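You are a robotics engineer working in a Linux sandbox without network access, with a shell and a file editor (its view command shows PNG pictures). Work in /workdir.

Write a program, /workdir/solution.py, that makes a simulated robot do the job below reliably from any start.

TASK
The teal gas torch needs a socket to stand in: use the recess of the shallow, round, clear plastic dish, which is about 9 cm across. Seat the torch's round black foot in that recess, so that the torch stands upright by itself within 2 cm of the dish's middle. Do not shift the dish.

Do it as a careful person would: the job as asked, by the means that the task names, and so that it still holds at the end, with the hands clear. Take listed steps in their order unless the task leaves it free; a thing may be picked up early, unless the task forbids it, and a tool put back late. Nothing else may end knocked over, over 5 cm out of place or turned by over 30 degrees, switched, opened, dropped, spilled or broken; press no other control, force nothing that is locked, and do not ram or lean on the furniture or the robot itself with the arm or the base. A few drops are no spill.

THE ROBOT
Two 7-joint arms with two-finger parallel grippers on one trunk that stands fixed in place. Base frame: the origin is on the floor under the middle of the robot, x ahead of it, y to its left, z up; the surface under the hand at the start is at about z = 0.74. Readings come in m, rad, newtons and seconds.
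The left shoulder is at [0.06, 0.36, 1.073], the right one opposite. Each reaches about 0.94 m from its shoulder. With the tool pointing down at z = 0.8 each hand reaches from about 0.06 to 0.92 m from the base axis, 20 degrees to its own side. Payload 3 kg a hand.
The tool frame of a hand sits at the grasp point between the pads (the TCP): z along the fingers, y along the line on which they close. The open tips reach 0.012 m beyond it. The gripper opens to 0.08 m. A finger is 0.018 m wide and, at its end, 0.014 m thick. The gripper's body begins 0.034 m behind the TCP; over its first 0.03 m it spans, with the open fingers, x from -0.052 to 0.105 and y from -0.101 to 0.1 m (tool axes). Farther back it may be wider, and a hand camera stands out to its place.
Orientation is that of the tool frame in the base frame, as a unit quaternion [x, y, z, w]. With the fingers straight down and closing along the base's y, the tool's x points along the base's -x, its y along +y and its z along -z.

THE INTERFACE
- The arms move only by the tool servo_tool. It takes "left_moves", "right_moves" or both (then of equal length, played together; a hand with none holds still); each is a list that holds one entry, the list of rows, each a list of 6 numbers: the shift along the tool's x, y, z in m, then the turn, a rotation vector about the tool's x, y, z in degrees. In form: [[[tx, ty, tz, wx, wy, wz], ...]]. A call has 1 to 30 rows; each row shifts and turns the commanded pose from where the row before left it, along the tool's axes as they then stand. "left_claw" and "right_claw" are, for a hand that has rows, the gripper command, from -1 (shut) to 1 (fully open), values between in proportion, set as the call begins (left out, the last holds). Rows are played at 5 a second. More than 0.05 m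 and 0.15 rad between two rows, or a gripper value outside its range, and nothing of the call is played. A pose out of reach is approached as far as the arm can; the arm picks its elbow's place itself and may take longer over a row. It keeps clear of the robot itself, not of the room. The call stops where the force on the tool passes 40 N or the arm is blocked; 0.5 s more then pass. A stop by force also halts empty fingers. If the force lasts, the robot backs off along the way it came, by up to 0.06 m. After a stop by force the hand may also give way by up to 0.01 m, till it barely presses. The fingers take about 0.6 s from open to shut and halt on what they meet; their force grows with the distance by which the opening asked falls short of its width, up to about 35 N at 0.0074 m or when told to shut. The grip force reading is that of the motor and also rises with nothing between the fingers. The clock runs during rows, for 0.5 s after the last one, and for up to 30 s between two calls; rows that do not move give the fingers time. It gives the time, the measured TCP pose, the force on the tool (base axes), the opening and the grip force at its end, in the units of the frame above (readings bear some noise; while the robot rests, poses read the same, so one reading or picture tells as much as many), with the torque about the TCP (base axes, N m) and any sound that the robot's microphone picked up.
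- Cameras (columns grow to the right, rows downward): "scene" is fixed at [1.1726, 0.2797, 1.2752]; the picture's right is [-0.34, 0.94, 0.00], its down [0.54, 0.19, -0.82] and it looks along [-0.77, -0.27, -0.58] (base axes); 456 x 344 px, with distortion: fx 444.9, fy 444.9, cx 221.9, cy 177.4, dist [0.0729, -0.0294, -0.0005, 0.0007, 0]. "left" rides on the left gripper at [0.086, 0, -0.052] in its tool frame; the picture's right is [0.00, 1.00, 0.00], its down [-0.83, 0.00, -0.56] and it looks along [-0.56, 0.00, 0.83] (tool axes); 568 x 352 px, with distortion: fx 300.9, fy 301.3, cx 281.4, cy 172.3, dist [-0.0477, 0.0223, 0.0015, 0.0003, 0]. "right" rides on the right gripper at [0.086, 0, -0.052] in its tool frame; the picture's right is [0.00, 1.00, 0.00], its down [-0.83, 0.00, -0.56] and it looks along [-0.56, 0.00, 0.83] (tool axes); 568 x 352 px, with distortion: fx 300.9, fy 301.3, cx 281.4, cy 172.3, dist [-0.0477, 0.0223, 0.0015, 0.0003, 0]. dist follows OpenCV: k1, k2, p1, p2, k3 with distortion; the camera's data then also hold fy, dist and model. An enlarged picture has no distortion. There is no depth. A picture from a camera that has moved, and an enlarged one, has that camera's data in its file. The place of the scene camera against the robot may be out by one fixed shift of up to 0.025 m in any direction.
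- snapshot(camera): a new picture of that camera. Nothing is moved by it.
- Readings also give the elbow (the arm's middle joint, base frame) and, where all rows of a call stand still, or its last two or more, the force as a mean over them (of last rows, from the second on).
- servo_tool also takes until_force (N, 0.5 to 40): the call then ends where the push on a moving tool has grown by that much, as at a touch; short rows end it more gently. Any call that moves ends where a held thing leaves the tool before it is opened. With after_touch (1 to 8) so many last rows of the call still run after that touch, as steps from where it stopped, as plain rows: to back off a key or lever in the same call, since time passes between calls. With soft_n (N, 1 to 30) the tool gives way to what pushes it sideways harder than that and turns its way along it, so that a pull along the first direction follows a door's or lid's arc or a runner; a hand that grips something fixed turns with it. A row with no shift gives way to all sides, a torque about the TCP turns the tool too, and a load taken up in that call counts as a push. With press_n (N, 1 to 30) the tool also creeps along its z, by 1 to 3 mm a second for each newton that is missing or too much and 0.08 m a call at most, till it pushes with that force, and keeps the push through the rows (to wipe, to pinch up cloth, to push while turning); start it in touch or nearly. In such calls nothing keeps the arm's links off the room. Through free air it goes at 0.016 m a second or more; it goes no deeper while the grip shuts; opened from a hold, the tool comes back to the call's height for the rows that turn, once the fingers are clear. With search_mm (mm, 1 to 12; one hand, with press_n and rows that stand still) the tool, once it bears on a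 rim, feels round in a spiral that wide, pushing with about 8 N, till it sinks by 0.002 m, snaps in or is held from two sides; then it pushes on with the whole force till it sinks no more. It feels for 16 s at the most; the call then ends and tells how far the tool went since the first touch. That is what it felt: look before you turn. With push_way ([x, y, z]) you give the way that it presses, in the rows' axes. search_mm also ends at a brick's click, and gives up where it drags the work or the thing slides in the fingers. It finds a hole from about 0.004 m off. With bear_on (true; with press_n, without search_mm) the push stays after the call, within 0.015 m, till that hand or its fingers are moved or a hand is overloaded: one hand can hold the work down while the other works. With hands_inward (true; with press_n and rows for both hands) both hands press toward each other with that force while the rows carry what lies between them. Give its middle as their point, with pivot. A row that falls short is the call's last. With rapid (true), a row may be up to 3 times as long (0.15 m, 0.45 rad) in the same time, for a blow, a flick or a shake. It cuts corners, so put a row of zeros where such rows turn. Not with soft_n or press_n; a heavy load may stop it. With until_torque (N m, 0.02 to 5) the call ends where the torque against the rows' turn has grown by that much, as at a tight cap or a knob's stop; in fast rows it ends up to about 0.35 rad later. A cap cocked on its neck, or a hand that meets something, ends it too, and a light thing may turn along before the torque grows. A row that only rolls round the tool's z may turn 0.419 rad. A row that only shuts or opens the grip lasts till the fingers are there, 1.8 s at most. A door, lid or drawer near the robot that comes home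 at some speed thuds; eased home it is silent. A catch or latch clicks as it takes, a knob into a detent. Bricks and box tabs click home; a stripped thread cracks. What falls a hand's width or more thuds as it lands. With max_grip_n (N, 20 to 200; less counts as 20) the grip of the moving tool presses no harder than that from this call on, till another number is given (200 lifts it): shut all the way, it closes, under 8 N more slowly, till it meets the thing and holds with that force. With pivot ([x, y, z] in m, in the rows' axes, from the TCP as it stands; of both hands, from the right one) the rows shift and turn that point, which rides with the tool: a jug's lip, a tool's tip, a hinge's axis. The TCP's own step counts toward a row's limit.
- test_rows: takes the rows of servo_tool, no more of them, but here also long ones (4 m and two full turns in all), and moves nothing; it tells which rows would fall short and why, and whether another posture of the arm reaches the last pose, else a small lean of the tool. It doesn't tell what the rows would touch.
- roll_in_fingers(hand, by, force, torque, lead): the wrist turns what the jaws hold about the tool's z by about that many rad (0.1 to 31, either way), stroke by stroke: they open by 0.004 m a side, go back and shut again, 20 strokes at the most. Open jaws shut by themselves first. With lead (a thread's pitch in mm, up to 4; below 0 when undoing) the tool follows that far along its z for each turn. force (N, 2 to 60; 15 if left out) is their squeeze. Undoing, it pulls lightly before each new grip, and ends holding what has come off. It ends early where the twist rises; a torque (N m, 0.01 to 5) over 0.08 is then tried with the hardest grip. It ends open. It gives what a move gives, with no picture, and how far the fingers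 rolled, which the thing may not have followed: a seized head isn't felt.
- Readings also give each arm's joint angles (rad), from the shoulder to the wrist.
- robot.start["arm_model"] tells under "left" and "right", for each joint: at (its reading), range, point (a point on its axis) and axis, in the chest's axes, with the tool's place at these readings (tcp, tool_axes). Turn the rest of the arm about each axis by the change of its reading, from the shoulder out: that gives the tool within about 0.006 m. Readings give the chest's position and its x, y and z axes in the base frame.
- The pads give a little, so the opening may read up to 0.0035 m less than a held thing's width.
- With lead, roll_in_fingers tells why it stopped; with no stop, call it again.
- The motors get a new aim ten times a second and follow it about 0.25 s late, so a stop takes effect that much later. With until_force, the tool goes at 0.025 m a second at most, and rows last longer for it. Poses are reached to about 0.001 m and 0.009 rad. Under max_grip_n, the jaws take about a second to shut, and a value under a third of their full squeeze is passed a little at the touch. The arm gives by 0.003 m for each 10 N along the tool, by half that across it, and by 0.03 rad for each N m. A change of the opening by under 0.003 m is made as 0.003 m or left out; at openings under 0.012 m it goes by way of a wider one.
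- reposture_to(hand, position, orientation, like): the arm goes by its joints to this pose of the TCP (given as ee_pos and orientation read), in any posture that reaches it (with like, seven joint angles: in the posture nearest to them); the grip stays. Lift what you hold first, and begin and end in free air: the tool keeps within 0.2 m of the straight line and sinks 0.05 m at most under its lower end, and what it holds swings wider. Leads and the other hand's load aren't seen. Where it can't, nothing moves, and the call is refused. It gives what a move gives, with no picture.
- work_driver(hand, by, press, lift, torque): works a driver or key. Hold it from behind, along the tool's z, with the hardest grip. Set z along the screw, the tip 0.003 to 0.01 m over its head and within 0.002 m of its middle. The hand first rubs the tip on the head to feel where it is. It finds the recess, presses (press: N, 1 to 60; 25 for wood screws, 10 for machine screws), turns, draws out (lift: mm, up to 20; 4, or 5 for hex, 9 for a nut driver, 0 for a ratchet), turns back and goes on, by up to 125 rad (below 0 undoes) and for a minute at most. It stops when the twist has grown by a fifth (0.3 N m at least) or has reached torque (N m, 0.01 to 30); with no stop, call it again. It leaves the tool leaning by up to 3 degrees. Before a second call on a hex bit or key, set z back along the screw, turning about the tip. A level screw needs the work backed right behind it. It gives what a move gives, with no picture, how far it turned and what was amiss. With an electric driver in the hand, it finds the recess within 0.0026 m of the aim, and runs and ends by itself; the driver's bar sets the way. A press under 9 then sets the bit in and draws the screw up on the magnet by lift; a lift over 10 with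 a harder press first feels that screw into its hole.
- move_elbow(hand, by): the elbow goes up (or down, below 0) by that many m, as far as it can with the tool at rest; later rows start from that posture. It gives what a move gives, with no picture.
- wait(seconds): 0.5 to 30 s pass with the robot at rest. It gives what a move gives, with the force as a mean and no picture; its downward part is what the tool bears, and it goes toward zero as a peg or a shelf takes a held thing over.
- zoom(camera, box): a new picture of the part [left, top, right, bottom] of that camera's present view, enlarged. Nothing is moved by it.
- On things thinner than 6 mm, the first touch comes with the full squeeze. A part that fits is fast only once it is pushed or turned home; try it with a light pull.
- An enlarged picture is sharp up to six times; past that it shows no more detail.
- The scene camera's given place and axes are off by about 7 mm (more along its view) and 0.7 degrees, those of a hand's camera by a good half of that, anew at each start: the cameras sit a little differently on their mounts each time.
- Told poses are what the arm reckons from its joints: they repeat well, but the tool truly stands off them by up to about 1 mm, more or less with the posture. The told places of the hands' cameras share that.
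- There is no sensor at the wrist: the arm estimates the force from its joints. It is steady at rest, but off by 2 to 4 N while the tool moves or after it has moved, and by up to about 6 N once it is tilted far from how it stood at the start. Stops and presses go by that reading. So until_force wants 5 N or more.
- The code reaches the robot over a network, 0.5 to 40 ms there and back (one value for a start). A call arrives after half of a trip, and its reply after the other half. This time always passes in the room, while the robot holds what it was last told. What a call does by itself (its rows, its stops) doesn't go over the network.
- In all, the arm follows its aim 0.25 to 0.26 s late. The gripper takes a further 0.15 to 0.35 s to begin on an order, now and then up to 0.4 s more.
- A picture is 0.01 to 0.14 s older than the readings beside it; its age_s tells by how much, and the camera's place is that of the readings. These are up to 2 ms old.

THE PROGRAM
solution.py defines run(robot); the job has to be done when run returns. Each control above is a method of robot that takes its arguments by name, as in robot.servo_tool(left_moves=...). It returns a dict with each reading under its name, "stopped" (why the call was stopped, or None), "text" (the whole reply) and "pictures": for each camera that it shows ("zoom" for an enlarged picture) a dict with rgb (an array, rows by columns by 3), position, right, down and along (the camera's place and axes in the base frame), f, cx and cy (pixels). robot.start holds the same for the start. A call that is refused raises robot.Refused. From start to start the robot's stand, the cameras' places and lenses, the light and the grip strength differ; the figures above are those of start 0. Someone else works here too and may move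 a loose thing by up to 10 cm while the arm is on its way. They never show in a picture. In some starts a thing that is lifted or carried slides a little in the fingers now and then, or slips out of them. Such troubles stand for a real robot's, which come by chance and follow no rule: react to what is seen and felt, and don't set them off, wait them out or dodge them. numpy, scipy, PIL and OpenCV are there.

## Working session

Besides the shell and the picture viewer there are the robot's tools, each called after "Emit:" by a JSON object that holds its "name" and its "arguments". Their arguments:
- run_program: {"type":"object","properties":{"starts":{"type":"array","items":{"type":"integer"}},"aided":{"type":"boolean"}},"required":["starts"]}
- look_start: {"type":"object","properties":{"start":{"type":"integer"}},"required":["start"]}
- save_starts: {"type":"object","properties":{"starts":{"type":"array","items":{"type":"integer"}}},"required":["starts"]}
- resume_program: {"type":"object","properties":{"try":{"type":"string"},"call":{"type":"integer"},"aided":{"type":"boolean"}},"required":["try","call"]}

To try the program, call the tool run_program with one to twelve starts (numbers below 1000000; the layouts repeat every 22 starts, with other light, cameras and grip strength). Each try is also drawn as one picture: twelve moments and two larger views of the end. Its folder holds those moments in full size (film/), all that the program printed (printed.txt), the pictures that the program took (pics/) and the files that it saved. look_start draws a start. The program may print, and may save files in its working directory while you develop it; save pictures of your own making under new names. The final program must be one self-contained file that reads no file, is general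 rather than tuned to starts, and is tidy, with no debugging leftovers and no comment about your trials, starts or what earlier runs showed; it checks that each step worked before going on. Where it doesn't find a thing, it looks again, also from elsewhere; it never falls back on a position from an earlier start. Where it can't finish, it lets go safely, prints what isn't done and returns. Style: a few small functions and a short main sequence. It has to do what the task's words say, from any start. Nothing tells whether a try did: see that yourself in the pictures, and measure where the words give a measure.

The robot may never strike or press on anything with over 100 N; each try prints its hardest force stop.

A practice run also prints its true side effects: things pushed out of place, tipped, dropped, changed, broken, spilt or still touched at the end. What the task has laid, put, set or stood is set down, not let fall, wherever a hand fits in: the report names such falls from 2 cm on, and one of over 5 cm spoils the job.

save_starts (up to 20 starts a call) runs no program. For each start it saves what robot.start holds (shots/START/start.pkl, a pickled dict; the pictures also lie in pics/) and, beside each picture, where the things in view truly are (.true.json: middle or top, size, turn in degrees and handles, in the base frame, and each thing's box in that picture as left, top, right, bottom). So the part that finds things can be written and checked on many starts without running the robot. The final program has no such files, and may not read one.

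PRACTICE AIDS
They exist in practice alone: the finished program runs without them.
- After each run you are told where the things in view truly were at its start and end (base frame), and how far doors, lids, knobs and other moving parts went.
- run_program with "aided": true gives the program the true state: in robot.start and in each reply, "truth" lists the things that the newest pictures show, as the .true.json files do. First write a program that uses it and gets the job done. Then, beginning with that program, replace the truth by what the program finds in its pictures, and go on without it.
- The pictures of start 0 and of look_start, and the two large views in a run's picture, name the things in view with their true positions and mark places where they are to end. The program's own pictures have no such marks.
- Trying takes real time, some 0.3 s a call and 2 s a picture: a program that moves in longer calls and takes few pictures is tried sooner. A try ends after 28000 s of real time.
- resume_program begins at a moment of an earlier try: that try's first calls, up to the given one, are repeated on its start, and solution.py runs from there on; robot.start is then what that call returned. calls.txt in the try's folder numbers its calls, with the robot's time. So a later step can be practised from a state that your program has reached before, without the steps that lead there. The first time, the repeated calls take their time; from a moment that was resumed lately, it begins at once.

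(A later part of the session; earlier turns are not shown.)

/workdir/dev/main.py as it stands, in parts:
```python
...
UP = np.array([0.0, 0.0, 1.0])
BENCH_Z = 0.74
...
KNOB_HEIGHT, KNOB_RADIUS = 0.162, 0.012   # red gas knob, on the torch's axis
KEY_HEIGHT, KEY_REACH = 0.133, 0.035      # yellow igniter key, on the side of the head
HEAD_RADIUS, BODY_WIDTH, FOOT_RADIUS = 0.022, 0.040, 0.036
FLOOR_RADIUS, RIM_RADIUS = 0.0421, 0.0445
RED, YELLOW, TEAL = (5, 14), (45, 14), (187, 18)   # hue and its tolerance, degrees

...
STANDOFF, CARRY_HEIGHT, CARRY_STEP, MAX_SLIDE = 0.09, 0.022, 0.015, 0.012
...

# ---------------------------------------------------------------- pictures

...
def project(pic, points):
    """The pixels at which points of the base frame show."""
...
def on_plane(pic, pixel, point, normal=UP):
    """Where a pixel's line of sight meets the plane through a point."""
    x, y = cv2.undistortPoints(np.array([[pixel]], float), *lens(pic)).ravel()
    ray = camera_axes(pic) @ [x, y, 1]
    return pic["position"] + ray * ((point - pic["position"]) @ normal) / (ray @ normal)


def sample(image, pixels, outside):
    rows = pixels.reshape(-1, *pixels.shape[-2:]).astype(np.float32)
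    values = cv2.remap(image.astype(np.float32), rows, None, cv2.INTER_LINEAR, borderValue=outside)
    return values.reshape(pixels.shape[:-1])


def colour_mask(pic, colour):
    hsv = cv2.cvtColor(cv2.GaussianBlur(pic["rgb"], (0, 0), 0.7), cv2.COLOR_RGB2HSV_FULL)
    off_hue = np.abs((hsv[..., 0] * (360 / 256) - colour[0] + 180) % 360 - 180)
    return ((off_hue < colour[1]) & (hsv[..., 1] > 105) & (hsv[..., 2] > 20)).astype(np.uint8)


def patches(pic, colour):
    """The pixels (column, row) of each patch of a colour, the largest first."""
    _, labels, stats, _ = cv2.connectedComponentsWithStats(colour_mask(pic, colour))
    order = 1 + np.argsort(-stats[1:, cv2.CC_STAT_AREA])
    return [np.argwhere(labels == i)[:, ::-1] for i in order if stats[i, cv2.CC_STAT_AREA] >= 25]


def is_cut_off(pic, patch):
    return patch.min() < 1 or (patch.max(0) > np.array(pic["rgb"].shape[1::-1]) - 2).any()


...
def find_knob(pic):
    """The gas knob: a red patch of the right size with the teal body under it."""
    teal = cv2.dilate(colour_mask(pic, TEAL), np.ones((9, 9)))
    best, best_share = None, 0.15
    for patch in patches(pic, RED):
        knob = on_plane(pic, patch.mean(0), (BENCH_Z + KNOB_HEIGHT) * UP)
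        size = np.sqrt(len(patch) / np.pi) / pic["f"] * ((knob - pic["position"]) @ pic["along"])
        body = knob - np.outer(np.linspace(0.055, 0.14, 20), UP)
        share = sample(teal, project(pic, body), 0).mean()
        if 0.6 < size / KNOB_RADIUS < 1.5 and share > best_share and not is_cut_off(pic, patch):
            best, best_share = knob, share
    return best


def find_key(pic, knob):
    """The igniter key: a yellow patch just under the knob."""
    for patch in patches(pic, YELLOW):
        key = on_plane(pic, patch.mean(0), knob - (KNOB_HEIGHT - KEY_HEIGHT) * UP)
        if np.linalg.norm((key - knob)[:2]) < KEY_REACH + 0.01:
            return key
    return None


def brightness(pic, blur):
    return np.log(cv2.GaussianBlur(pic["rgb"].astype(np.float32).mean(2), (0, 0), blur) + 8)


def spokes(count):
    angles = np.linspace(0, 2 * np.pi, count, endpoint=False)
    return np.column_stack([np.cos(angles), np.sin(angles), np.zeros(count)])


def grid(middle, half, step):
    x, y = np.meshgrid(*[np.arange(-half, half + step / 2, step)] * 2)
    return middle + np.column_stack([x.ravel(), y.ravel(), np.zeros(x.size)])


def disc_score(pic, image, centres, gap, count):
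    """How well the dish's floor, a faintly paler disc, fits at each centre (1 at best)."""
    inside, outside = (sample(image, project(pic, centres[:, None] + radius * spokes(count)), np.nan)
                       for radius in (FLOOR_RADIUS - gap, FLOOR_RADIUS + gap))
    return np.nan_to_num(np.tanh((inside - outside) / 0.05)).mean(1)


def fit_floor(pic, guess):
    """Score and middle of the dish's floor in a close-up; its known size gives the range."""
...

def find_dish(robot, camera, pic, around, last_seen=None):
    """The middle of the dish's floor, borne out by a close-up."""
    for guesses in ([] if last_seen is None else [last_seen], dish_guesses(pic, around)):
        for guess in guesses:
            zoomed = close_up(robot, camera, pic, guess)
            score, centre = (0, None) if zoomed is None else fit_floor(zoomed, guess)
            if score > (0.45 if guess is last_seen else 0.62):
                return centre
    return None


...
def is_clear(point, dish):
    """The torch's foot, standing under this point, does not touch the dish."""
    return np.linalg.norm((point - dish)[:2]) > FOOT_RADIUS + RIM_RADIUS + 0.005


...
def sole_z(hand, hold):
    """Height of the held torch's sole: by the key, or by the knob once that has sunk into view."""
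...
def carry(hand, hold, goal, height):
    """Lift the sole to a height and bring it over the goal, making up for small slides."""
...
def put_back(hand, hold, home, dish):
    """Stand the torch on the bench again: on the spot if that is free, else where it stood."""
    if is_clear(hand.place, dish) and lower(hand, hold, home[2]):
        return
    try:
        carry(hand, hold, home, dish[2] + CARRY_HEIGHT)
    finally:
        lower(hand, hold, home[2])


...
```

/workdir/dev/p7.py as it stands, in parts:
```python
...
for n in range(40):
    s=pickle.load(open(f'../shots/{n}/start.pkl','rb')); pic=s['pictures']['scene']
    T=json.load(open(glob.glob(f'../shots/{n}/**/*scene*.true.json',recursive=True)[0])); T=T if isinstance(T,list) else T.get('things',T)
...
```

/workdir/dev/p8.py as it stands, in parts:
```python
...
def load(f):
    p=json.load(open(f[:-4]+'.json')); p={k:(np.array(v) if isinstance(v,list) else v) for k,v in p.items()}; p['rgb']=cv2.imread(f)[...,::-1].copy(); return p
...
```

```bash
cd /workdir/dev; ls; cat debug.py; echo ------; cat inject.py; echo -----; cat mkinj.py; echo -----; cat p9.py; echo ----; cat brief.py
```

```text
base.py
brief.py
collect.py
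debug.py
ds.pkl
ds.py
extra1.py
inject.py
k1.py
kin.py
m0.png
m12.png
m16.png
m20.png
m4.png
m8.png
main.py
mkinj.py
mont.py
o1.txt
o2.txt
obs.pkl
p1.py
p10.py
p2.py
p3.py
p4.py
p5.py
p6.py
p7.py
p8.py
p9.py
s.png
s1.py
s2.py
s3.py
s4.py
s5.py
sheet.py
tab.py
vis.py


# ---- development logging
import time as _time
_OUT = []
def _fmt(v):
    if isinstance(v, tuple): return '(' + ', '.join(_fmt(x) for x in v) + ')'
    if isinstance(v, np.ndarray): return str(np.round(v, 4).tolist())
    if isinstance(v, float): return '%.4f' % v
    return str(v)
def _wrap(name):
    f = globals()[name]
    def g(*a, **k):
        try:
            r = f(*a, **k)
        except Exception as e:
            _OUT.append(f'{name} raised {e!r}'); raise
        extra = ''
        if a and isinstance(a[0], Hand):
            h = a[0]; extra = f" | t={h.reading['clock']} tcp={_fmt(h.place)} w={h.reading['left_width']} stop={bool(h.reading['stopped'])}"
            if name in ('take', 'survey'): extra += f" q={h.reading['left_joint angles']}"
        _OUT.append(f'{name} -> {_fmt(r if name != "take" else (r.ahead, r.key_over_sole))}{extra}')
        return r
    globals()[name] = g
for _n in 'rough_place fit_floor triangulate survey take sole_z lower carry is_seated dish_from_afar put_back'.split(): _wrap(_n)
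_run = run
def run(robot):
    try:
        _run(robot)
    finally:
        open('out.txt', 'w').write('\n'.join(_OUT) + '\n')
------
_ST=dict(n=0,survey=0,fault=None,holding=False)
def _truth(r):
    out=[]
    for x in r.get('truth',[]):
        if x['name'] in('butane torch','clear wire dish','sooted clay tile','torch gas knob'): out.append(f"{x['name'][-5:]} {x['centre']} y{x.get('yaw')} t{x.get('tilt')}")
    return '; '.join(out)
_reach=Hand.reach
def _reach2(self,place,axes,step=0.03):
    f=_ST['fault']
    if step==0.012:
        _ST['n']+=1
        if f[0]=='slack' and _ST['n'] in f[1:]:
            self.play([[0]*6],left_claw=0.06); _OUT.append('SLACK '+_truth(self.reading))
            self.play([[0]*6],left_claw=-1)
    _reach(self,place,axes,step)
    if step==0.012: _OUT.append('   T '+_truth(self.reading))
Hand.reach=_reach2
_sv=survey
def survey(hand,aim,dish):
    r=_sv(hand,aim,dish); f=_ST['fault']; _ST['survey']+=1; _OUT.append('   T '+_truth(hand.reading))
    if _ST['survey']==1:
        if f[0]=='torch': r=Layout(r.knob+f[1],r.key+f[1],r.dish)
        if f[0]=='dish': r=Layout(r.knob,r.key,r.dish+f[1])
        if f[0]=='move':
            h=take(hand,r); goal=r.knob+f[1]
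            carry(hand,h,goal,r.dish[2]+CARRY_HEIGHT)
            ax=Rotation.from_euler('z',f[2],degrees=True).as_matrix()@h.axes; hand.move(hand.place,ax)
            hand.move(hand.place-0.045*UP,ax,0.003,until_force=7); let_go(hand)
            hand.move(*view_pose(aim,*VIEWS[0])); hand.move(*view_pose(aim,*VIEWS[3])); _OUT.append('MOVED '+_truth(hand.reading))
    return r
_run2=run
def run(robot):
    p=np.array(robot.start['left_ee_pos']); _ST['fault']=_TABLE[min(_TABLE,key=lambda k:np.linalg.norm(p-k))]
    print(_ST['fault']); _run2(robot)
-----
import pickle,sys,numpy as np
def build(table):
    keys={tuple(np.round(pickle.load(open(f'/workdir/shots/{n}/start.pkl','rb'))['left_ee_pos'],3).tolist()):v for n,v in table.items()}
    src=open('/workdir/dev/main.py').read()+open('/workdir/dev/debug.py').read()+f'\n_TABLE={keys!r}\n'+open('/workdir/dev/inject.py').read()
    open('/workdir/solution.py','w').write(src)
build(eval(sys.argv[1]))
-----
from p8 import *
import main,time,sys
D=pickle.load(open('ds.pkl','rb'))
T=np.array([[0.799,0.106],[0.8343,0.071],[0.870,0.0355]]); KN=np.array([[0.713,-0.006],[0.748,-0.041],[0.7833,-0.076]])
def score(pic,image,centres,gap,count,edges,soft=0.05):
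    tot=0
    for r,h,w in edges:
        i,o=(sample(image,project(pic,centres[:,None]+h*UP+(r+e)*spokes(count)),np.nan) for e in(-gap,gap))
        tot=tot+w*np.nan_to_num(np.tanh((i-o)/soft)).mean(1)
    return tot/sum(abs(e[2]) for e in edges)
F,RO,RI=(0.0421,0,1),(0.0448,0.0085,1),(0.0434,0.008,-1)
def make(edges,levels,soft):
    def fit(pic,c):
        im=brightness(pic,1.2)
        for half,step,st,ns,gap,n in levels:
            C=np.concatenate([grid(c+s*(c-pic['position']),half,step) for s in np.linspace(-st,st,ns)])
            S=score(pic,im,C,gap,n,edges,soft); c=C[S.argmax()]
        return S.max(),c
    return fit
LV=[(0.012,0.001,0.06,7,0.001,36),(0.0012,0.0003,0.02,7,0.0006,90),(0.0003,0.0001,0.006,7,0.0005,120)]
V={'old':fit_floor,'F+RO':make([F,RO],LV,0.05),'F+RO soft':make([F,RO],LV,0.12),'3 soft':make([F,RO,RI],LV,0.12)}
def bundle(S):
    def res(x):
        out=[x[:3]/0.004,x[3:6]/0.007]
        for R,c,K,Dd in S:
            for j,d in enumerate((K-c,Dd-c)):
                d=Rotation.from_rotvec(R@x[3:6]).apply(d); u=d/np.linalg.norm(d); e=x[6+3*j:9+3*j]-c-R@x[:3]
                out.append(np.cross(e,u)/(0.0003,0.0005)[j])
                if j: out.append([(e-d)@u/0.0015])
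        return np.concatenate(out)
    r=least_squares(res,np.r_[np.zeros(6),S[0][2],S[0][3]]); return r.x,np.abs(r.fun[6:]).max()
if __name__=='__main__':
  for vn in sys.argv[1:]:
    fit=V[vn]; rng=np.random.default_rng(0); R={0:[],1:[]}; t=time.time()
    for name,P,K in D:
        S=[];sc=[]
        for (p,z),k in zip(P,K):
            g=on_plane(z,(z['rgb'].shape[1]/2,z['rgb'].shape[0]/2),0.75*UP)+[*rng.uniform(-.003,.003,2),0]
            s,c=fit(z,g); S.append((camera_axes(p),p['position'],k,c)); sc.append(s)
        x,e=bundle(S); i=np.linalg.norm(T-x[9:11],axis=1).argmin(); seated=int(np.linalg.norm(x[6:8]-x[9:11])<0.02)
        ed=(x[9:11]-T[i])*1000; ek=(x[6:8]-KN[i])*1000; h=level_way(-45)[:2]; l=level_way(45)[:2]
        if name.startswith('014') and int(name[-3:])>30: ed=ek=np.zeros(2)*np.nan
        R[seated].append([e,min(sc),(ed-ek)@h if not seated else ed@h,ed@l,(x[8]-x[11])*1000,x[11]*1000])
    print(vn,'%.2fs'%((time.time()-t)/len(D)/4))
    for k,r in R.items():
        r=np.array(r); print('  seated',k,len(r),'res',np.round(np.sort(r[:,0])[[len(r)//2,-3,-2,-1]],1),'score min %.2f med %.2f'%(r[:,1].min(),np.median(r[:,1])),'mean',np.nanmean(r[:,2:],0),'sd',np.nanstd(r[:,2:],0),'max',np.nanmax(np.abs(r[:,2:4]),0))
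----
import sys,re,glob
for d in sorted(glob.glob(sys.argv[1])):
    L=open(d+'/out.txt').read().splitlines(); print(d)
    g=[]
    for l in L:
        m=re.match(r'sole_z -> ([\d.]+).*tcp=\[[^,]+, [^,]+, ([\d.]+)',l)
        if m: g.append('%.1f'%((float(m[2])-float(m[1]))*1000))
        if 'raised' in l and not l.startswith(('sole','tri')): g.append('!'+l.split()[0])
        if l.startswith('lower ->'): g.append('L'+l.split()[2][0])
    print('  grip',' '.join(g))
    if len(sys.argv)>2:
        print('  scene',' '.join(l.split()[1]+'/'+l.split()[4] for l in L if l.startswith('SCENE')))
        print('  ',[l for l in L if l.startswith(('FALSE','mark'))])
```

```bash
cd /workdir/dev; sed -i 's/            g=on_plane(z,/            if k is None: continue\n            g=on_plane(z,/' p9.py; cat p8.py | head -20; cat ds.py; nproc; (for v in 'old' 'F+RO' 'F+RO soft' '3 soft'; do python p9.py "$v" > "r_${v// /_}.txt" 2>&1 & done; wait); cat r_*.txt
```

```text
import pickle,glob,json
from main import *
np.set_printoptions(precision=1,suppress=True,linewidth=200)
def load(f):
    p=json.load(open(f[:-4]+'.json')); p={k:(np.array(v) if isinstance(v,list) else v) for k,v in p.items()}; p['rgb']=cv2.imread(f)[...,::-1].copy(); return p
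if __name__=='__main__':
  for f in sorted(glob.glob('../runs/011_start7/pics/*left.png'))[9:24]:
    pic=load(f); key=patches(pic,YELLOW)[0]; c=int(np.median(key[:,0])); print(f[-12:],c,key[np.abs(key[:,0]-c)<5,1].min(),key.mean(0),len(key))
  h=level_way(-45)
  ME={'start0':[1.6,-1.5,.5,.2,0,.2],'start20':[1.7,3,2.3,0,-.2,-.1],'start5':[-1.4,1.1,2.7,-.2,.1,-.2],'start7':[6.4,-.4,-8.2,-.5,-.3,-.1],'start9':[-1.8,0,-1,-.4,-.4,-.2]}
  for n,x in ME.items():
    x=np.array(x)*([.001]*3+[np.pi/180]*3)
    for q in pickle.load(open(f'../runs/010_{n}/log.pkl','rb')):
        if q['tag']=='slid':
            p,R=q['pose']; pic=dict(q['pic']); Q=Rotation.from_rotvec(R@x[3:6]).as_matrix()
            pic['position']=pic['position']+R@x[:3]
            for a in('right','down','along'): pic[a]=Q@pic[a]
            k=patches(pic,RED)[0]
            if not is_cut_off(pic,k): print(n,len(k),(on_plane(pic,k.mean(0),p+0.003*h,h)-q['truth']['torch gas knob']['centre'])*1000)
from p8 import *
import re
# surveys: lists of (left pic, zoom pic, logged fit) for hand views
out=[]
for d in sorted(glob.glob('../runs/01[134]_*')):
    fs=sorted(glob.glob(d+'/pics/*.png')); cur=[]; 
    for i,f in enumerate(fs):
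        if f.endswith('left.png') and i+1<len(fs) and fs[i+1].endswith('zoom.png') and int(f[-12:-9])>0:
            j=i+1
            while j+1<len(fs) and fs[j+1].endswith('zoom.png'): j+=1
            cur.append((f,fs[j]))
            if len(cur)==4: out.append(cur); cur=[]
D=[]
for cur in out:
    P=[(load(a),load(b)) for a,b in cur]; K=[find_knob(p) for p,_ in P]
    D.append((cur[0][0][8:-18]+cur[0][0][-13:-9],P,K))
pickle.dump(D,open('ds.pkl','wb')); print(len(D))
T=np.array([[0.799,0.106],[0.8345,0.071],[0.870,0.0355]])
acc=0;n=0
rs=np.arange(0.0415,0.0471,0.0003); hs=np.arange(-0.004,0.0131,0.001)
for name,P,K in D[:40]:
    for p,z in P[1:3]:
        c0=on_plane(z,(z['rgb'].shape[1]/2,z['rgb'].shape[0]/2),0.75*UP); s,c=fit_floor(z,c0)
        if s>0.88:
            im=brightness(z,1.2); M=np.zeros((len(hs),len(rs)))
            for a,h in enumerate(hs):
                for b,r in enumerate(rs):
                    i,o=(sample(im,project(z,(c+h*UP)[None,None]+(r+e)*spokes(120)),np.nan) for e in(-0.0006,0.0006)); M[a,b]=np.nan_to_num(np.tanh((i-o)/0.05)).mean()
            acc=acc+M; n+=1
print(n); print('     ',np.round(rs*1000,1)-40)
for h,row in zip(hs,acc/n): print('%4.0f'%(h*1000),' '.join('%4.0f'%(v*100) for v in row))
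2
3 soft 0.25s
  seated 0 31 res [0.9 3.1 4.9 6.4] score min 0.29 med 0.47 mean [ -0.4  -0.2 149.2 750.5] sd [0.9 0.8 0.5 1. ] max [2.3 1.6]
  seated 1 22 res [1.  2.  2.2 4.8] score min 0.41 med 0.43 mean [  0.7   0.2 161.8 750.4] sd [0.8 1.2 0.3 0.7] max [2. 2.]
F+RO 0.23s
  seated 0 31 res [1.2 2.4 3.1 3.1] score min 0.72 med 0.76 mean [ -0.2  -0.2 149.5 750.4] sd [0.9 0.8 0.5 1. ] max [2.1 1.6]
  seated 1 22 res [1.  2.1 2.2 4.8] score min 0.56 med 0.60 mean [  0.7  -0.  162.2 750.2] sd [0.8 1.1 0.3 0.8] max [1.8 1.9]
F+RO soft 0.22s
  seated 0 31 res [1.1 2.4 3.1 3.1] score min 0.54 med 0.58 mean [ -0.2  -0.2 149.4 750.5] sd [0.9 0.8 0.5 1. ] max [2.2 1.6]
  seated 1 22 res [1.  2.2 2.2 4.8] score min 0.46 med 0.49 mean [  0.7   0.  162.1 750.3] sd [0.8 1.2 0.3 0.8] max [1.9 1.9]
old 0.13s
  seated 0 31 res [ 1.3  3.1  6.1 14.4] score min 0.69 med 0.82 mean [ -0.4  -0.4 149.4 750.4] sd [0.9 0.8 0.7 0.9] max [2.  1.7]
  seated 1 22 res [ 2.2 13.6 13.7 13.8] score min 0.31 med 0.51 mean [  1.4   0.4 161.3 750. ] sd [1.8 1.3 1.  1. ] max [5.6 3.1]
```

```bash
cd /workdir/dev; cp main.py main_v3.py; python - <<'E'
import re
s=open('main.py').read()
a=s.index('def disc_score'); b=s.index('def find_dish')
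new='''def dish_score(pic, image, centres, gap, count):
    """How well the edges of floor and rim, both faintly paler inside, fit at each centre (0..1)."""
    steps = []
    for radius, height in ((FLOOR_RADIUS, 0), (RIM_RADIUS, RIM_HEIGHT)):
        inside, outside = (
            sample(image, project(pic, centres[:, None] + height * UP + r * spokes(count)), np.nan)
            for r in (radius - gap, radius + gap))
        steps.append(np.nan_to_num(np.tanh((inside - outside) / 0.05)))
    return np.mean(steps, axis=(0, 2))


def fit_dish(pic, centre):
    """Score and middle of the dish's floor in a close-up, coarse to fine; its size gives the range."""
    image = brightness(pic, 1.2)
    for half, step, depth, gap, count in ((0.012, 0.001, 0.06, 0.001, 36),
                                          (0.0012, 0.0003, 0.02, 0.0006, 90),
                                          (0.0003, 0.0001, 0.006, 0.0005, 120)):
        centres = np.concatenate([grid(centre + stretch * (centre - pic["position"]), half, step)
                                  for stretch in np.linspace(-depth, depth, 7)])
        scores = dish_score(pic, image, centres, gap, count)
        centre = centres[scores.argmax()]
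    return scores.max(), centre


def dish_guesses(pic, around):
    """The places on the bench that look most like the dish, the likeliest first."""
    centres = grid(np.array([*around[:2], BENCH_Z + 0.01]), 0.25, 0.0028)
    scores = dish_score(pic, brightness(pic, 0.7), centres, 0.002, 40)
    for _ in range(5):
        best = centres[scores.argmax()]
        yield best
        scores[np.linalg.norm(centres - best, axis=1) < 0.02] = -1


'''
s=s[:a]+new+s[b:]
s=s.replace('fit_floor(zoomed','fit_dish(zoomed').replace('FLOOR_RADIUS, RIM_RADIUS = 0.0421, 0.0445','FLOOR_RADIUS, RIM_RADIUS, RIM_HEIGHT = 0.0421, 0.0448, 0.0085')
open('main.py','w').write(s)
E
sed -i 's/fit_floor/fit_dish/' debug.py
cat > p11.py <<'E'
from p8 import *
import main,main_v3,time
D=pickle.load(open('ds.pkl','rb'))
T=np.array([[0.799,0.106],[0.8343,0.071],[0.870,0.0355]])
for mod in (main_v3,main):
  ranks={0:[],1:[]};t=time.time()
  for name,P,K in D:
    for (p,z),k in zip(P,K):
        if k is None: continue
        c0=on_plane(z,(z['rgb'].shape[1]/2,z['rgb'].shape[0]/2),0.75*UP)
        seated=int(np.linalg.norm((k-c0)[:2])<0.03)
        g=list(mod.dish_guesses(p,k)); r=[i for i,x in enumerate(g) if np.linalg.norm((x-c0)[:2])<0.012]
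        ranks[seated].append(r[0] if r else 9)
  print(mod.__name__,{k:np.bincount(v,minlength=10) for k,v in ranks.items()},(time.time()-t)/len(D)/4)
E
python p11.py; ls ../runs | sed 's/_.*//' | uniq -c; ls ../shots/0 ../shots/0/pics
```

```text
main_v3 {0: array([115,   3,   1,   0,   0,   0,   0,   0,   0,  17]), 1: array([20, 16,  8,  3,  1,  0,  0,  0,  0, 27])} 0.21860395849875683
main {0: array([104,   6,   7,   2,   0,   0,   0,   0,   0,  17]), 1: array([25,  4,  5,  5,  7,  0,  0,  0,  0, 29])} 0.4199096211847269
      1 003
      1 004
      6 005
      1 006
      8 007
      1 008
      1 009
      6 010
      3 011
      6 012
     12 013
      6 014
../shots/0:
pics
start.pkl

../shots/0/pics:
000_left.json
000_left.png
000_left.true.json
000_right.json
000_right.png
000_right.true.json
000_scene.json
000_scene.png
000_scene.true.json
```

```bash
cd /workdir/dev; grep -n "fit_dish\|dish_score\|RIM_HEIGHT\|disc_score\|fit_floor" main.py debug.py; cat ../shots/0/pics/000_scene.true.json | head -c 1500
```

```text
main.py:21:FLOOR_RADIUS, RIM_RADIUS, RIM_HEIGHT = 0.0421, 0.0448, 0.0085
main.py:151:def dish_score(pic, image, centres, gap, count):
main.py:154:    for radius, height in ((FLOOR_RADIUS, 0), (RIM_RADIUS, RIM_HEIGHT)):
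main.py:162:def fit_dish(pic, centre):
main.py:170:        scores = dish_score(pic, image, centres, gap, count)
main.py:178:    scores = dish_score(pic, brightness(pic, 0.7), centres, 0.002, 40)
main.py:190:            score, centre = (0, None) if zoomed is None else fit_dish(zoomed, guess)
debug.py:25:for _n in 'rough_place fit_dish triangulate survey take sole_z lower carry is_seated dish_from_afar put_back'.split(): _wrap(_n)
{"time_s": 0.0, "things": [{"name": "butane torch", "centre": [0.723, -0.016, 0.818], "size": [0.072, 0.098, 0.156], "yaw": -135.0, "tilt": 0, "foot_top_z": [0.74, 0.896], "box": [101, 164, 171, 260]}, {"name": "clear wire dish", "centre": [0.799, 0.106, 0.754], "size": [0.09, 0.089, 0.011], "yaw": -135.0, "tilt": 0, "foot_top_z": [0.749, 0.76], "box": [160, 269, 221, 322]}, {"name": "torch gas knob", "centre": [0.713, -0.006, 0.901], "handles": [[0.713, -0.006, 0.902]], "moves": "turns", "axis": [0.0, 0.0, 1.0], "pivot": [0.713, -0.006, 0.896], "now": 0.0, "shut_open": [0.0, 120.0], "box": [135, 161, 150, 174]}, {"name": "kitchen scale", "centre": [0.59, -0.095, 0.749], "size": [0.17, 0.22, 0.018], "yaw": -135.0, "tilt": 0, "foot_top_z": [0.74, 0.758], "box": [75, 154, 203, 227]}, {"name": "kitchen scale tare button", "centre": [0.491, -0.073, 0.759], "handles": [[0.491, -0.073, 0.761]], "moves": "slides", "axis": [0.0, 0.0, -1.0], "now": -0.0, "shut_open": [0.0, 0.002], "box": [166, 158, 174, 164]}, {"name": "torch igniter key", "centre": [0.694, 0.013, 0.871], "handles": [[0.691, 0.016, 0.871]], "moves": "slides", "axis": [0.71, -0.71, 0.0], "now": -0.0, "shut_open": [0.0, 0.005], "box": [158, 173, 165, 186]}, {"name": "desk lamp", "centre": [0.814, -0.304, 0.968], "size": [0.17, 0.374, 0.456], "yaw": -135.0, "tilt": 0, "foot_top_z": [0.74, 1.196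], "box": [-14, -3, 34, 60]}, {"name": "sooted clay tile", "centre": [0.799, 0.106, 0.744], "size": [0.224, 0.105, 0.009], "yaw":
```

```bash
cd /workdir/dev; cat > p12.py <<'E'
from p8 import *
import main,main_v3,time
D=pickle.load(open('ds.pkl','rb'))
rows=[]
for name,P,K in D:
    if any(k is None for k in K): continue
    C=[on_plane(z,(z['rgb'].shape[1]/2,z['rgb'].shape[0]/2),0.75*UP) for p,z in P]
    seated=int(min(np.linalg.norm((k-c)[:2]) for k,c in zip(K,C))<0.05)
    out=[]
    for mod in (main_v3,main):
        rr=[]
        for (p,z),k,c0 in zip(P,K,C):
            g=list(mod.dish_guesses(p,k)); r=[i for i,x in enumerate(g) if np.linalg.norm((x-c0)[:2])<0.014]
            rr.append(r[0] if r else 9)
        out.append(rr)
    print(name,seated,out)
E
python p12.py
```

```text
011_start0/007 0 [[1, 0, 0, 0], [3, 0, 0, 0]]
011_start0/062 1 [[1, 9, 2, 9], [1, 0, 9, 9]]
011_start5/007 0 [[0, 0, 0, 0], [0, 0, 0, 0]]
011_start5/061 1 [[2, 9, 9, 9], [9, 1, 9, 9]]
011_start7/007 0 [[2, 0, 0, 0], [3, 0, 0, 1]]
011_start7/062 1 [[1, 0, 0, 9], [9, 3, 2, 4]]
013_start100/007 0 [[0, 0, 0, 0], [0, 0, 0, 0]]
013_start100/066 1 [[1, 9, 0, 9], [9, 0, 0, 9]]
013_start100/082 1 [[0, 9, 0, 9], [1, 0, 0, 9]]
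013_start101/007 0 [[0, 0, 0, 0], [0, 0, 0, 0]]
013_start101/067 1 [[1, 0, 0, 9], [0, 0, 0, 2]]
013_start102/007 0 [[0, 0, 0, 0], [2, 0, 0, 0]]
013_start102/068 1 [[9, 9, 9, 9], [9, 9, 9, 9]]
013_start103/007 0 [[1, 0, 0, 0], [2, 0, 0, 0]]
013_start103/067 1 [[1, 0, 0, 9], [0, 0, 4, 9]]
013_start104/006 0 [[0, 0, 0, 0], [0, 0, 0, 0]]
013_start104/042 0 [[0, 0, 0, 0], [0, 0, 0, 0]]
013_start104/102 1 [[9, 0, 0, 9], [9, 0, 9, 9]]
013_start105/007 0 [[0, 0, 0, 0], [0, 0, 0, 0]]
013_start106/007 0 [[0, 0, 0, 0], [1, 0, 0, 0]]
013_start106/067 1 [[2, 1, 0, 9], [9, 0, 9, 9]]
013_start107/007 0 [[0, 0, 0, 0], [2, 0, 0, 0]]
013_start107/067 1 [[4, 0, 9, 9], [9, 0, 9, 9]]
013_start108/007 0 [[1, 0, 0, 0], [2, 1, 0, 0]]
013_start108/070 1 [[1, 9, 0, 9], [9, 0, 2, 3]]
013_start109/006 0 [[0, 0, 0, 0], [2, 0, 0, 0]]
013_start109/066 1 [[2, 1, 0, 9], [0, 0, 9, 9]]
013_start110/007 0 [[0, 0, 0, 0], [1, 0, 0, 0]]
013_start110/067 1 [[9, 3, 9, 9], [9, 4, 9, 9]]
013_start111/007 0 [[0, 0, 0, 0], [1, 0, 0, 9]]
013_start111/067 1 [[9, 9, 9, 9], [9, 3, 9, 9]]
014_start14/007 0 [[0, 0, 0, 0], [2, 0, 0, 0]]
014_start14/042 0 [[0, 0, 0, 0], [0, 0, 0, 0]]
014_start14/086 0 [[0, 0, 0, 0], [0, 0, 0, 0]]
014_start14/141 1 [[2, 2, 2, 9], [4, 0, 9, 9]]
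014_start15/006 0 [[0, 0, 0, 0], [0, 0, 0, 0]]
014_start15/067 0 [[0, 0, 0, 0], [0, 0, 0, 0]]
014_start15/083 0 [[0, 0, 0, 0], [0, 0, 0, 0]]
014_start15/098 0 [[0, 0, 0, 0], [0, 0, 0, 0]]
014_start15/114 0 [[0, 0, 0, 0], [0, 0, 0, 0]]
014_start15/177 1 [[9, 9, 0, 9], [4, 0, 1, 9]]
014_start16/007 0 [[0, 0, 0, 0], [0, 0, 0, 0]]
014_start16/081 0 [[0, 0, 0, 0], [0, 0, 0, 0]]
014_start16/141 1 [[1, 1, 0, 9], [0, 0, 3, 3]]
014_start17/007 0 [[0, 0, 0, 0], [1, 0, 0, 0]]
014_start17/069 1 [[3, 1, 1, 9], [9, 0, 4, 9]]
014_start18/006 0 [[0, 0, 0, 0], [0, 0, 0, 0]]
014_start18/100 0 [[0, 0, 0, 0], [0, 0, 0, 0]]
014_start18/161 1 [[1, 3, 1, 9], [2, 0, 0, 4]]
014_start19/007 0 [[0, 0, 0, 0], [0, 0, 0, 0]]
014_start19/042 0 [[0, 0, 0, 0], [0, 0, 0, 0]]
014_start19/103 1 [[2, 0, 1, 9], [2, 0, 9, 9]]
```

```bash
cd /workdir/dev; python - <<'E'
s=open('main.py').read()
a=s.index('def dish_score'); b=s.index('def fit_dish')
s=s[:a]+'''def dish_score(pic, image, centres, gap, count, edges=(FLOOR_EDGE, RIM_EDGE)):
    """How well the dish's edges, faintly paler on the inside, fit at each centre (1 at best)."""
    steps = []
    for radius, height in edges:
        inside, outside = (
            sample(image, project(pic, centres[:, None] + height * UP + r * spokes(count)), np.nan)
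            for r in (radius - gap, radius + gap))
        steps.append(np.nan_to_num(np.tanh((inside - outside) / 0.05)))
    return np.mean(steps, axis=(0, 2))


'''+s[b:]
s=s.replace('FLOOR_RADIUS, RIM_RADIUS, RIM_HEIGHT = 0.0421, 0.0448, 0.0085','FLOOR_EDGE, RIM_EDGE = (0.0421, 0.0), (0.0448, 0.0085)   # of the dish: radius, height over its floor')
s=s.replace('centres, 0.002, 40)','centres, 0.002, 40, [FLOOR_EDGE])').replace('FOOT_RADIUS + RIM_RADIUS','FOOT_RADIUS + RIM_EDGE[0]')
open('main.py','w').write(s)
E
cat > p13.py <<'E'
from p8 import *
import sys
T=np.array([[0.799,0.106],[0.8343,0.071],[0.870,0.0355]])
R=[]
for d in sorted(glob.glob('../runs/01[134]_*')):
    fs=sorted(glob.glob(d+'/pics/*zoom.png'))
    for f in fs:
        z=load(f); g=on_plane(z,(z['rgb'].shape[1]/2,z['rgb'].shape[0]/2),0.75*UP)
        s,c=fit_dish(z,g); scene=z['position'][2]>1.15 and z['position'][0]>0.9
        c2=on_plane(z,project(z,c),0.75*UP)
        R.append((f,scene,s,np.linalg.norm(T-c2[:2],axis=1).min(),c[2]))
pickle.dump(R,open('zs.pkl','wb'))
np.set_printoptions(precision=2)
for sc in (False,True):
    lim=0.04 if sc else 0.012
    print('scene' if sc else 'hand','true',np.sort([r[2] for r in R if r[1]==sc and r[3]<lim]))
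    print('   false',np.sort([r[2] for r in R if r[1]==sc and r[3]>=lim]))
E
python p13.py
```

```text
hand true [0.38 0.38 0.56 0.56 0.56 0.57 0.57 0.58 0.58 0.59 0.59 0.59 0.59 0.59 0.59 0.6  0.6  0.6  0.6  0.6  0.6  0.6  0.61 0.61 0.61 0.61 0.61 0.61 0.62 0.62 0.63 0.63 0.63 0.63 0.63 0.63 0.63 0.63 0.64
 0.64 0.64 0.64 0.64 0.64 0.65 0.65 0.65 0.65 0.65 0.65 0.66 0.66 0.67 0.67 0.67 0.67 0.67 0.67 0.68 0.68 0.68 0.68 0.68 0.68 0.68 0.68 0.68 0.68 0.68 0.68 0.68 0.68 0.68 0.69 0.69 0.69 0.69 0.69
 0.69 0.69 0.69 0.69 0.7  0.7  0.7  0.71 0.71 0.71 0.71 0.74 0.75 0.75 0.75 0.75 0.75 0.75 0.75 0.75 0.75 0.75 0.75 0.75 0.75 0.75 0.76 0.76 0.76 0.76 0.76 0.76 0.76 0.76 0.76 0.76 0.76 0.76 0.76
 0.76 0.76 0.76 0.77 0.77 0.77 0.77 0.77 0.77 0.77 0.77 0.78 0.78 0.78 0.78 0.78 0.78 0.78 0.78 0.79 0.79 0.79 0.79 0.8  0.8  0.8  0.8  0.8  0.81 0.81 0.81 0.81 0.82 0.82 0.82 0.83 0.83 0.84 0.84
 0.84 0.84 0.84 0.84 0.84 0.84 0.84 0.84 0.84 0.84 0.84 0.84 0.85 0.85 0.85 0.85 0.85 0.85 0.85 0.85 0.86 0.88 0.89 0.89 0.89 0.89 0.89 0.89 0.9  0.9  0.9  0.9  0.9  0.9  0.9  0.9  0.9  0.91 0.91
 0.91 0.91 0.91 0.92 0.92 0.92 0.93 0.93 0.93]
   false [0.22 0.24 0.26 0.28 0.28 0.29 0.31 0.32 0.33 0.35 0.35 0.36 0.37 0.38 0.39 0.4  0.42 0.48 0.66 0.71 0.83 0.84 0.84 0.85 0.87 0.88 0.88 0.9  0.9  0.9  0.9  0.9  0.91]
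scene true [0.23 0.29 0.31 0.32 0.32 0.33 0.36 0.55 0.55 0.81 0.82 0.85 0.86 0.86 0.86 0.87 0.88 0.88 0.88 0.88 0.88 0.89 0.96 0.96 0.97]
   false [0.11 0.2  0.2  0.21 0.21 0.21 0.21 0.22 0.22 0.22 0.22 0.22 0.22 0.23 0.23 0.23 0.23 0.23 0.24 0.25 0.25 0.25 0.26 0.26 0.27 0.27 0.27 0.28 0.28 0.28 0.29 0.29 0.29 0.3  0.3  0.3  0.3  0.31 0.31
 0.32 0.32 0.32 0.32 0.32 0.33 0.33 0.33 0.34 0.34 0.34 0.35 0.35 0.35 0.35 0.37 0.38 0.38 0.4  0.47 0.8  0.83 0.83]
```

```bash
cd /workdir/dev; python - <<'E'
import pickle
for f,sc,s,d,z in pickle.load(open('zs.pkl','rb')):
    lim=0.04 if sc else 0.012
    if (d>=lim and s>0.44) or (d<lim and s<0.56 and s>0.35): print(f[8:],sc,'%.2f %.3f %.3f'%(s,d,z))
E
```

```text
011_start5/pics/062_zoom.png False 0.56 0.003 0.753
013_start102/pics/020_zoom.png False 0.87 0.018 0.756
013_start104/pics/020_zoom.png True 0.83 0.051 0.730
013_start104/pics/055_zoom.png True 0.83 0.051 0.728
013_start104/pics/092_zoom.png True 0.47 0.052 0.790
013_start105/pics/059_zoom.png True 0.36 0.015 0.768
013_start107/pics/020_zoom.png False 0.90 0.020 0.753
013_start107/pics/059_zoom.png False 0.38 0.011 0.779
013_start108/pics/023_zoom.png False 0.88 0.021 0.759
013_start108/pics/060_zoom.png False 0.48 0.168 0.706
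013_start108/pics/063_zoom.png False 0.38 0.007 0.793
013_start109/pics/056_zoom.png True 0.55 0.016 0.750
014_start14/pics/134_zoom.png True 0.55 0.021 0.754
014_start15/pics/072_zoom.png False 0.88 0.012 0.749
014_start15/pics/075_zoom.png False 0.83 0.013 0.749
014_start15/pics/087_zoom.png False 0.90 0.012 0.749
014_start15/pics/090_zoom.png False 0.84 0.013 0.748
014_start15/pics/103_zoom.png False 0.91 0.013 0.749
014_start15/pics/106_zoom.png False 0.84 0.012 0.749
014_start15/pics/118_zoom.png False 0.90 0.013 0.749
014_start15/pics/122_zoom.png False 0.85 0.013 0.749
014_start15/pics/181_zoom.png False 0.71 0.013 0.749
014_start15/pics/184_zoom.png False 0.66 0.013 0.750
014_start16/pics/024_zoom.png True 0.80 0.042 0.743
014_start16/pics/142_zoom.png False 0.56 0.003 0.746
014_start19/pics/020_zoom.png False 0.90 0.019 0.755
014_start19/pics/055_zoom.png False 0.90 0.019 0.755
```

```bash
cd /workdir/dev; python - <<'E'
s=open('main.py').read()
s=s.replace('(0.45 if guess is last_seen else 0.62)','(0.5 if guess is last_seen else 0.6)')
s=s.replace('RED, YELLOW, TEAL = (5, 14), (45, 14), (187, 18)   # hue and its tolerance, degrees',
 'RED, YELLOW, TEAL = (5, 14, 100), (45, 14, 105), (187, 18, 75)   # hue, tolerance, least saturation')
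s=s.replace('''    off_hue = np.abs((hsv[..., 0] * (360 / 256) - colour[0] + 180) % 360 - 180)
    return ((off_hue < colour[1]) & (hsv[..., 1] > 105) & (hsv[..., 2] > 20)).astype(np.uint8)''',
'''    hue, tolerance, saturation = colour
    off_hue = np.abs((hsv[..., 0] * (360 / 256) - hue + 180) % 360 - 180)
    return ((off_hue < tolerance) & (hsv[..., 1] > saturation) & (hsv[..., 2] > 20)).astype(np.uint8)''')
s=s.replace('''        body = knob - np.outer(np.linspace(0.055, 0.14, 20), UP)
        share = sample(teal, project(pic, body), 0).mean()''','''        body = knob - np.linspace(0.055, 0.14, 20)[:, None, None] * UP + BODY_WIDTH / 2 * spokes(12)
        share = sample(teal, project(pic, body), 0).mean()''')
open('main.py','w').write(s)
E
cat > p14.py <<'E'
from p8 import *
KN=np.array([[0.713,-0.006],[0.748,-0.041],[0.7833,-0.076]])
def cands(pic):
    teal = cv2.dilate(colour_mask(pic, TEAL), np.ones((9, 9))); out=[]
    for patch in patches(pic, RED):
        knob = on_plane(pic, patch.mean(0), (BENCH_Z + KNOB_HEIGHT) * UP)
        size = np.sqrt(len(patch) / np.pi) / pic["f"] * ((knob - pic["position"]) @ pic["along"])
        body = knob - np.linspace(0.055, 0.14, 20)[:, None, None] * UP + BODY_WIDTH / 2 * spokes(12)
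        out.append((knob,size/KNOB_RADIUS,sample(teal, project(pic, body), 0).mean(),is_cut_off(pic,patch)))
    return out
np.set_printoptions(precision=2)
found={}; T=[];F=[]
for n in range(40):
    st=pickle.load(open(f'../shots/{n}/start.pkl','rb'))
    tr=[t for t in json.load(open(f'../shots/{n}/pics/000_scene.true.json'))['things'] if t['name']=='torch gas knob']
    row=[]
    for cam in ('left','scene','right'):
        pic=st['pictures'][cam]; k=find_knob(pic)
        row.append('-' if k is None else '%.0f'%(1000*np.linalg.norm(KN-k[:2],axis=1).min()))
        for k,sz,sh,cut in cands(pic):
            (T if np.linalg.norm(KN-k[:2],axis=1).min()<0.06 else F).append((sz,sh,cut))
    print(n,row,end=' | ')
print(); T=np.array(T);F=np.array(F); print('true size',np.sort(T[:,0])[[0,1,2,-3,-2,-1]],'share',np.sort(T[:,1])[:8]); print('false',len(F),F[F[:,1]>0.03] if len(F) else '')
D=pickle.load(open('ds.pkl','rb')); S=[];miss=0;mk=0
for name,P,K in D:
    for p,z in P:
        c=cands(p); k=find_knob(p); miss+=k is None
        if k is not None: mk+=find_key(p,k) is None
        S+= [(x[1],x[2]) for x in c]
S=np.array(S); ok=(S[:,0]>0.6)&(S[:,0]<1.5); print(miss,mk,len(S),np.sort(S[ok,1])[:30],np.sort(S[ok&(S[:,1]>.15),0])[[0,1,-2,-1]])
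E
python p14.py
```

```text
0 ['-', '26', '12'] | 1 ['-', '22', '13'] | 2 ['-', '25', '-'] | 3 ['-', '18', '-'] | 4 ['-', '16', '-'] | 5 ['-', '20', '-'] | 6 ['5', '30', '7'] | 7 ['-', '9', '4'] | 8 ['2', '16', '11'] | 9 ['10', '15', '2'] | 10 ['9', '11', '-'] | 11 ['-', '14', '5'] | 12 ['3', '48', '4'] | 13 ['-', '5', '10'] | 14 ['-', '21', '-'] | 15 ['6', '17', '-'] | 16 ['-', '50', '-'] | 17 ['-', '27', '6'] | 18 ['8', '35', '-'] | 19 ['-', '19', '-'] | 20 ['-', '14', '-'] | 21 ['9', '24', '-'] | 22 ['-', '10', '6'] | 23 ['-', '21', '-'] | 24 ['-', '22', '3'] | 25 ['8', '11', '2'] | 26 ['-', '23', '7'] | 27 ['10', '18', '6'] | 28 ['-', '23', '9'] | 29 ['2', '25', '-'] | 30 ['11', '30', '10'] | 31 ['-', '17', '-'] | 32 ['-', '19', '-'] | 33 ['6', '9', '4'] | 34 ['-', '23', '-'] | 35 ['-', '21', '-'] | 36 ['-', '29', '8'] | 37 ['-', '7', '3'] | 38 ['-', '18', '14'] | 39 ['22', '23', '-'] | 
true size [0.24 0.35 0.38 1.14 1.15 1.18] share [0.   0.   0.45 0.62 0.63 0.71 0.73 0.73]
false 230 [[0.26 0.26 0.  ]
 [0.25 0.16 0.  ]
 [0.25 0.11 0.  ]
 [0.53 0.05 0.  ]
 [0.3  0.23 0.  ]
 [0.3  0.06 0.  ]
 [0.26 0.18 0.  ]
 [0.28 0.13 0.  ]
 [0.3  0.09 0.  ]
 [0.34 0.09 0.  ]
 [0.31 0.36 0.  ]
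 [0.41 0.04 1.  ]
 [0.32 0.3  0.  ]
 [0.24 0.03 0.  ]
 [0.29 0.06 0.  ]
 [0.28 0.04 0.  ]
 [0.33 0.04 0.  ]
 [0.36 0.21 0.  ]
 [0.31 0.03 0.  ]
 [0.37 0.04 0.  ]
 [0.31 0.07 0.  ]
 [0.4  0.25 1.  ]]
0 5 346 [0.   0.   0.42 0.48 0.49 0.49 0.5  0.5  0.5  0.51 0.51 0.51 0.52 0.53 0.53 0.53 0.53 0.54 0.55 0.56 0.56 0.56 0.57 0.59 0.6  0.61 0.61 0.61 0.62 0.62] [0.76 0.79 1.13 1.14]
```

```bash
cd /workdir/dev; sed -i 's/best, best_share = None, 0.15/best, best_share = None, 0.25/' main.py; cat > p15.py <<'E'
from p8 import *
np.set_printoptions(precision=3)
D=pickle.load(open('ds.pkl','rb')); dd=[];ims=[]
for name,P,K in D:
    for i,(p,z) in enumerate(P):
        k=find_knob(p); key=find_key(p,k)
        if key is None:
            print(name,i,[(len(q),np.round(np.linalg.norm((on_plane(p,q.mean(0),k-(KNOB_HEIGHT-KEY_HEIGHT)*UP)-k)[:2]),3)) for q in patches(p,YELLOW)]); ims.append(p['rgb'][...,::-1])
        else: dd.append(np.linalg.norm((key-k)[:2]))
print(np.sort(dd)[[0,1,2,-3,-2,-1]])
cv2.imwrite('s.png',np.vstack([np.hstack(ims[:2]),np.hstack(ims[2:4])]))
E
python p15.py
```

```text
013_start102/068 3 [(974, np.float64(0.047))]
013_start106/067 3 [(935, np.float64(0.045))]
013_start110/067 3 [(958, np.float64(0.053))]
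013_start111/067 3 [(930, np.float64(0.057))]
014_start17/069 3 [(951, np.float64(0.046))]
[0.017 0.019 0.021 0.042 0.042 0.043]
```

View /workdir/dev/s.png

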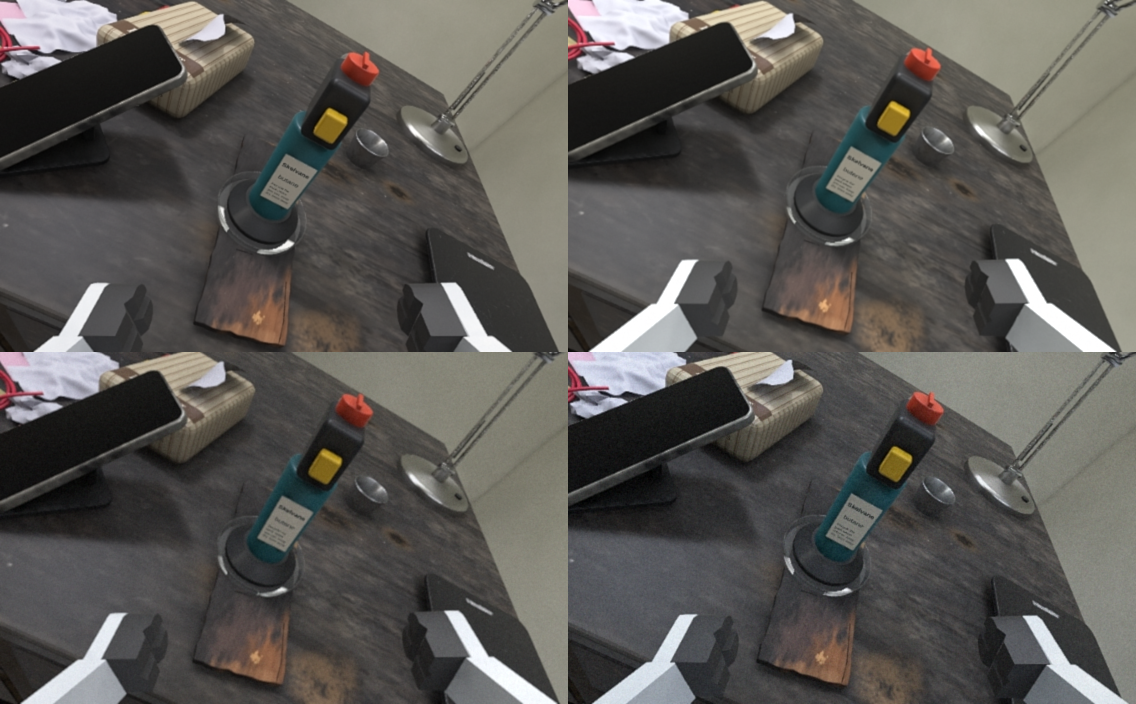

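```bash
cd /workdir/dev; python - <<'E'
s=open('main.py').read()
s=s.replace('< KEY_REACH + 0.01:','< 2 * KEY_REACH:')
s=s.replace('''    try:
        carry(hand, hold, home, dish[2] + CARRY_HEIGHT)
    finally:''','''    try:
        sole = sole_z(hand, hold)
        beside_dish = sole < dish[2] - 0.004   # the foot may reach under it, so draw it away level
        carry(hand, hold, home, sole + 0.001 if beside_dish else dish[2] + CARRY_HEIGHT)
    finally:''')
open('main.py','w').write(s)
E
python mkinj.py "{15:('slack',6),21:('slack',5),22:('slack',7),23:('torch',[0.02,0.02,0]),24:('move',[0.07,-0.06,0],0),25:('move',[-0.06,0.07,0],25),26:('dish',[0.04,0.03,0]),27:('move',[0.05,-0.03,0],-30)}"; python -c "
import pickle
for n in (15,21,22,23,24,25,26,27):
    import json; print(n,[t['centre'] for t in json.load(open(f'/workdir/shots/{n}/pics/000_scene.true.json'))['things'] if t['name']=='torch gas knob'])"
```

```text
15 [[0.748, -0.041, 0.901]]
21 [[0.748, -0.041, 0.901]]
22 [[0.713, -0.006, 0.901]]
23 [[0.783, -0.076, 0.901]]
24 [[0.748, -0.041, 0.901]]
25 [[0.713, -0.006, 0.901]]
26 [[0.783, -0.076, 0.901]]
27 [[0.748, -0.041, 0.901]]
```

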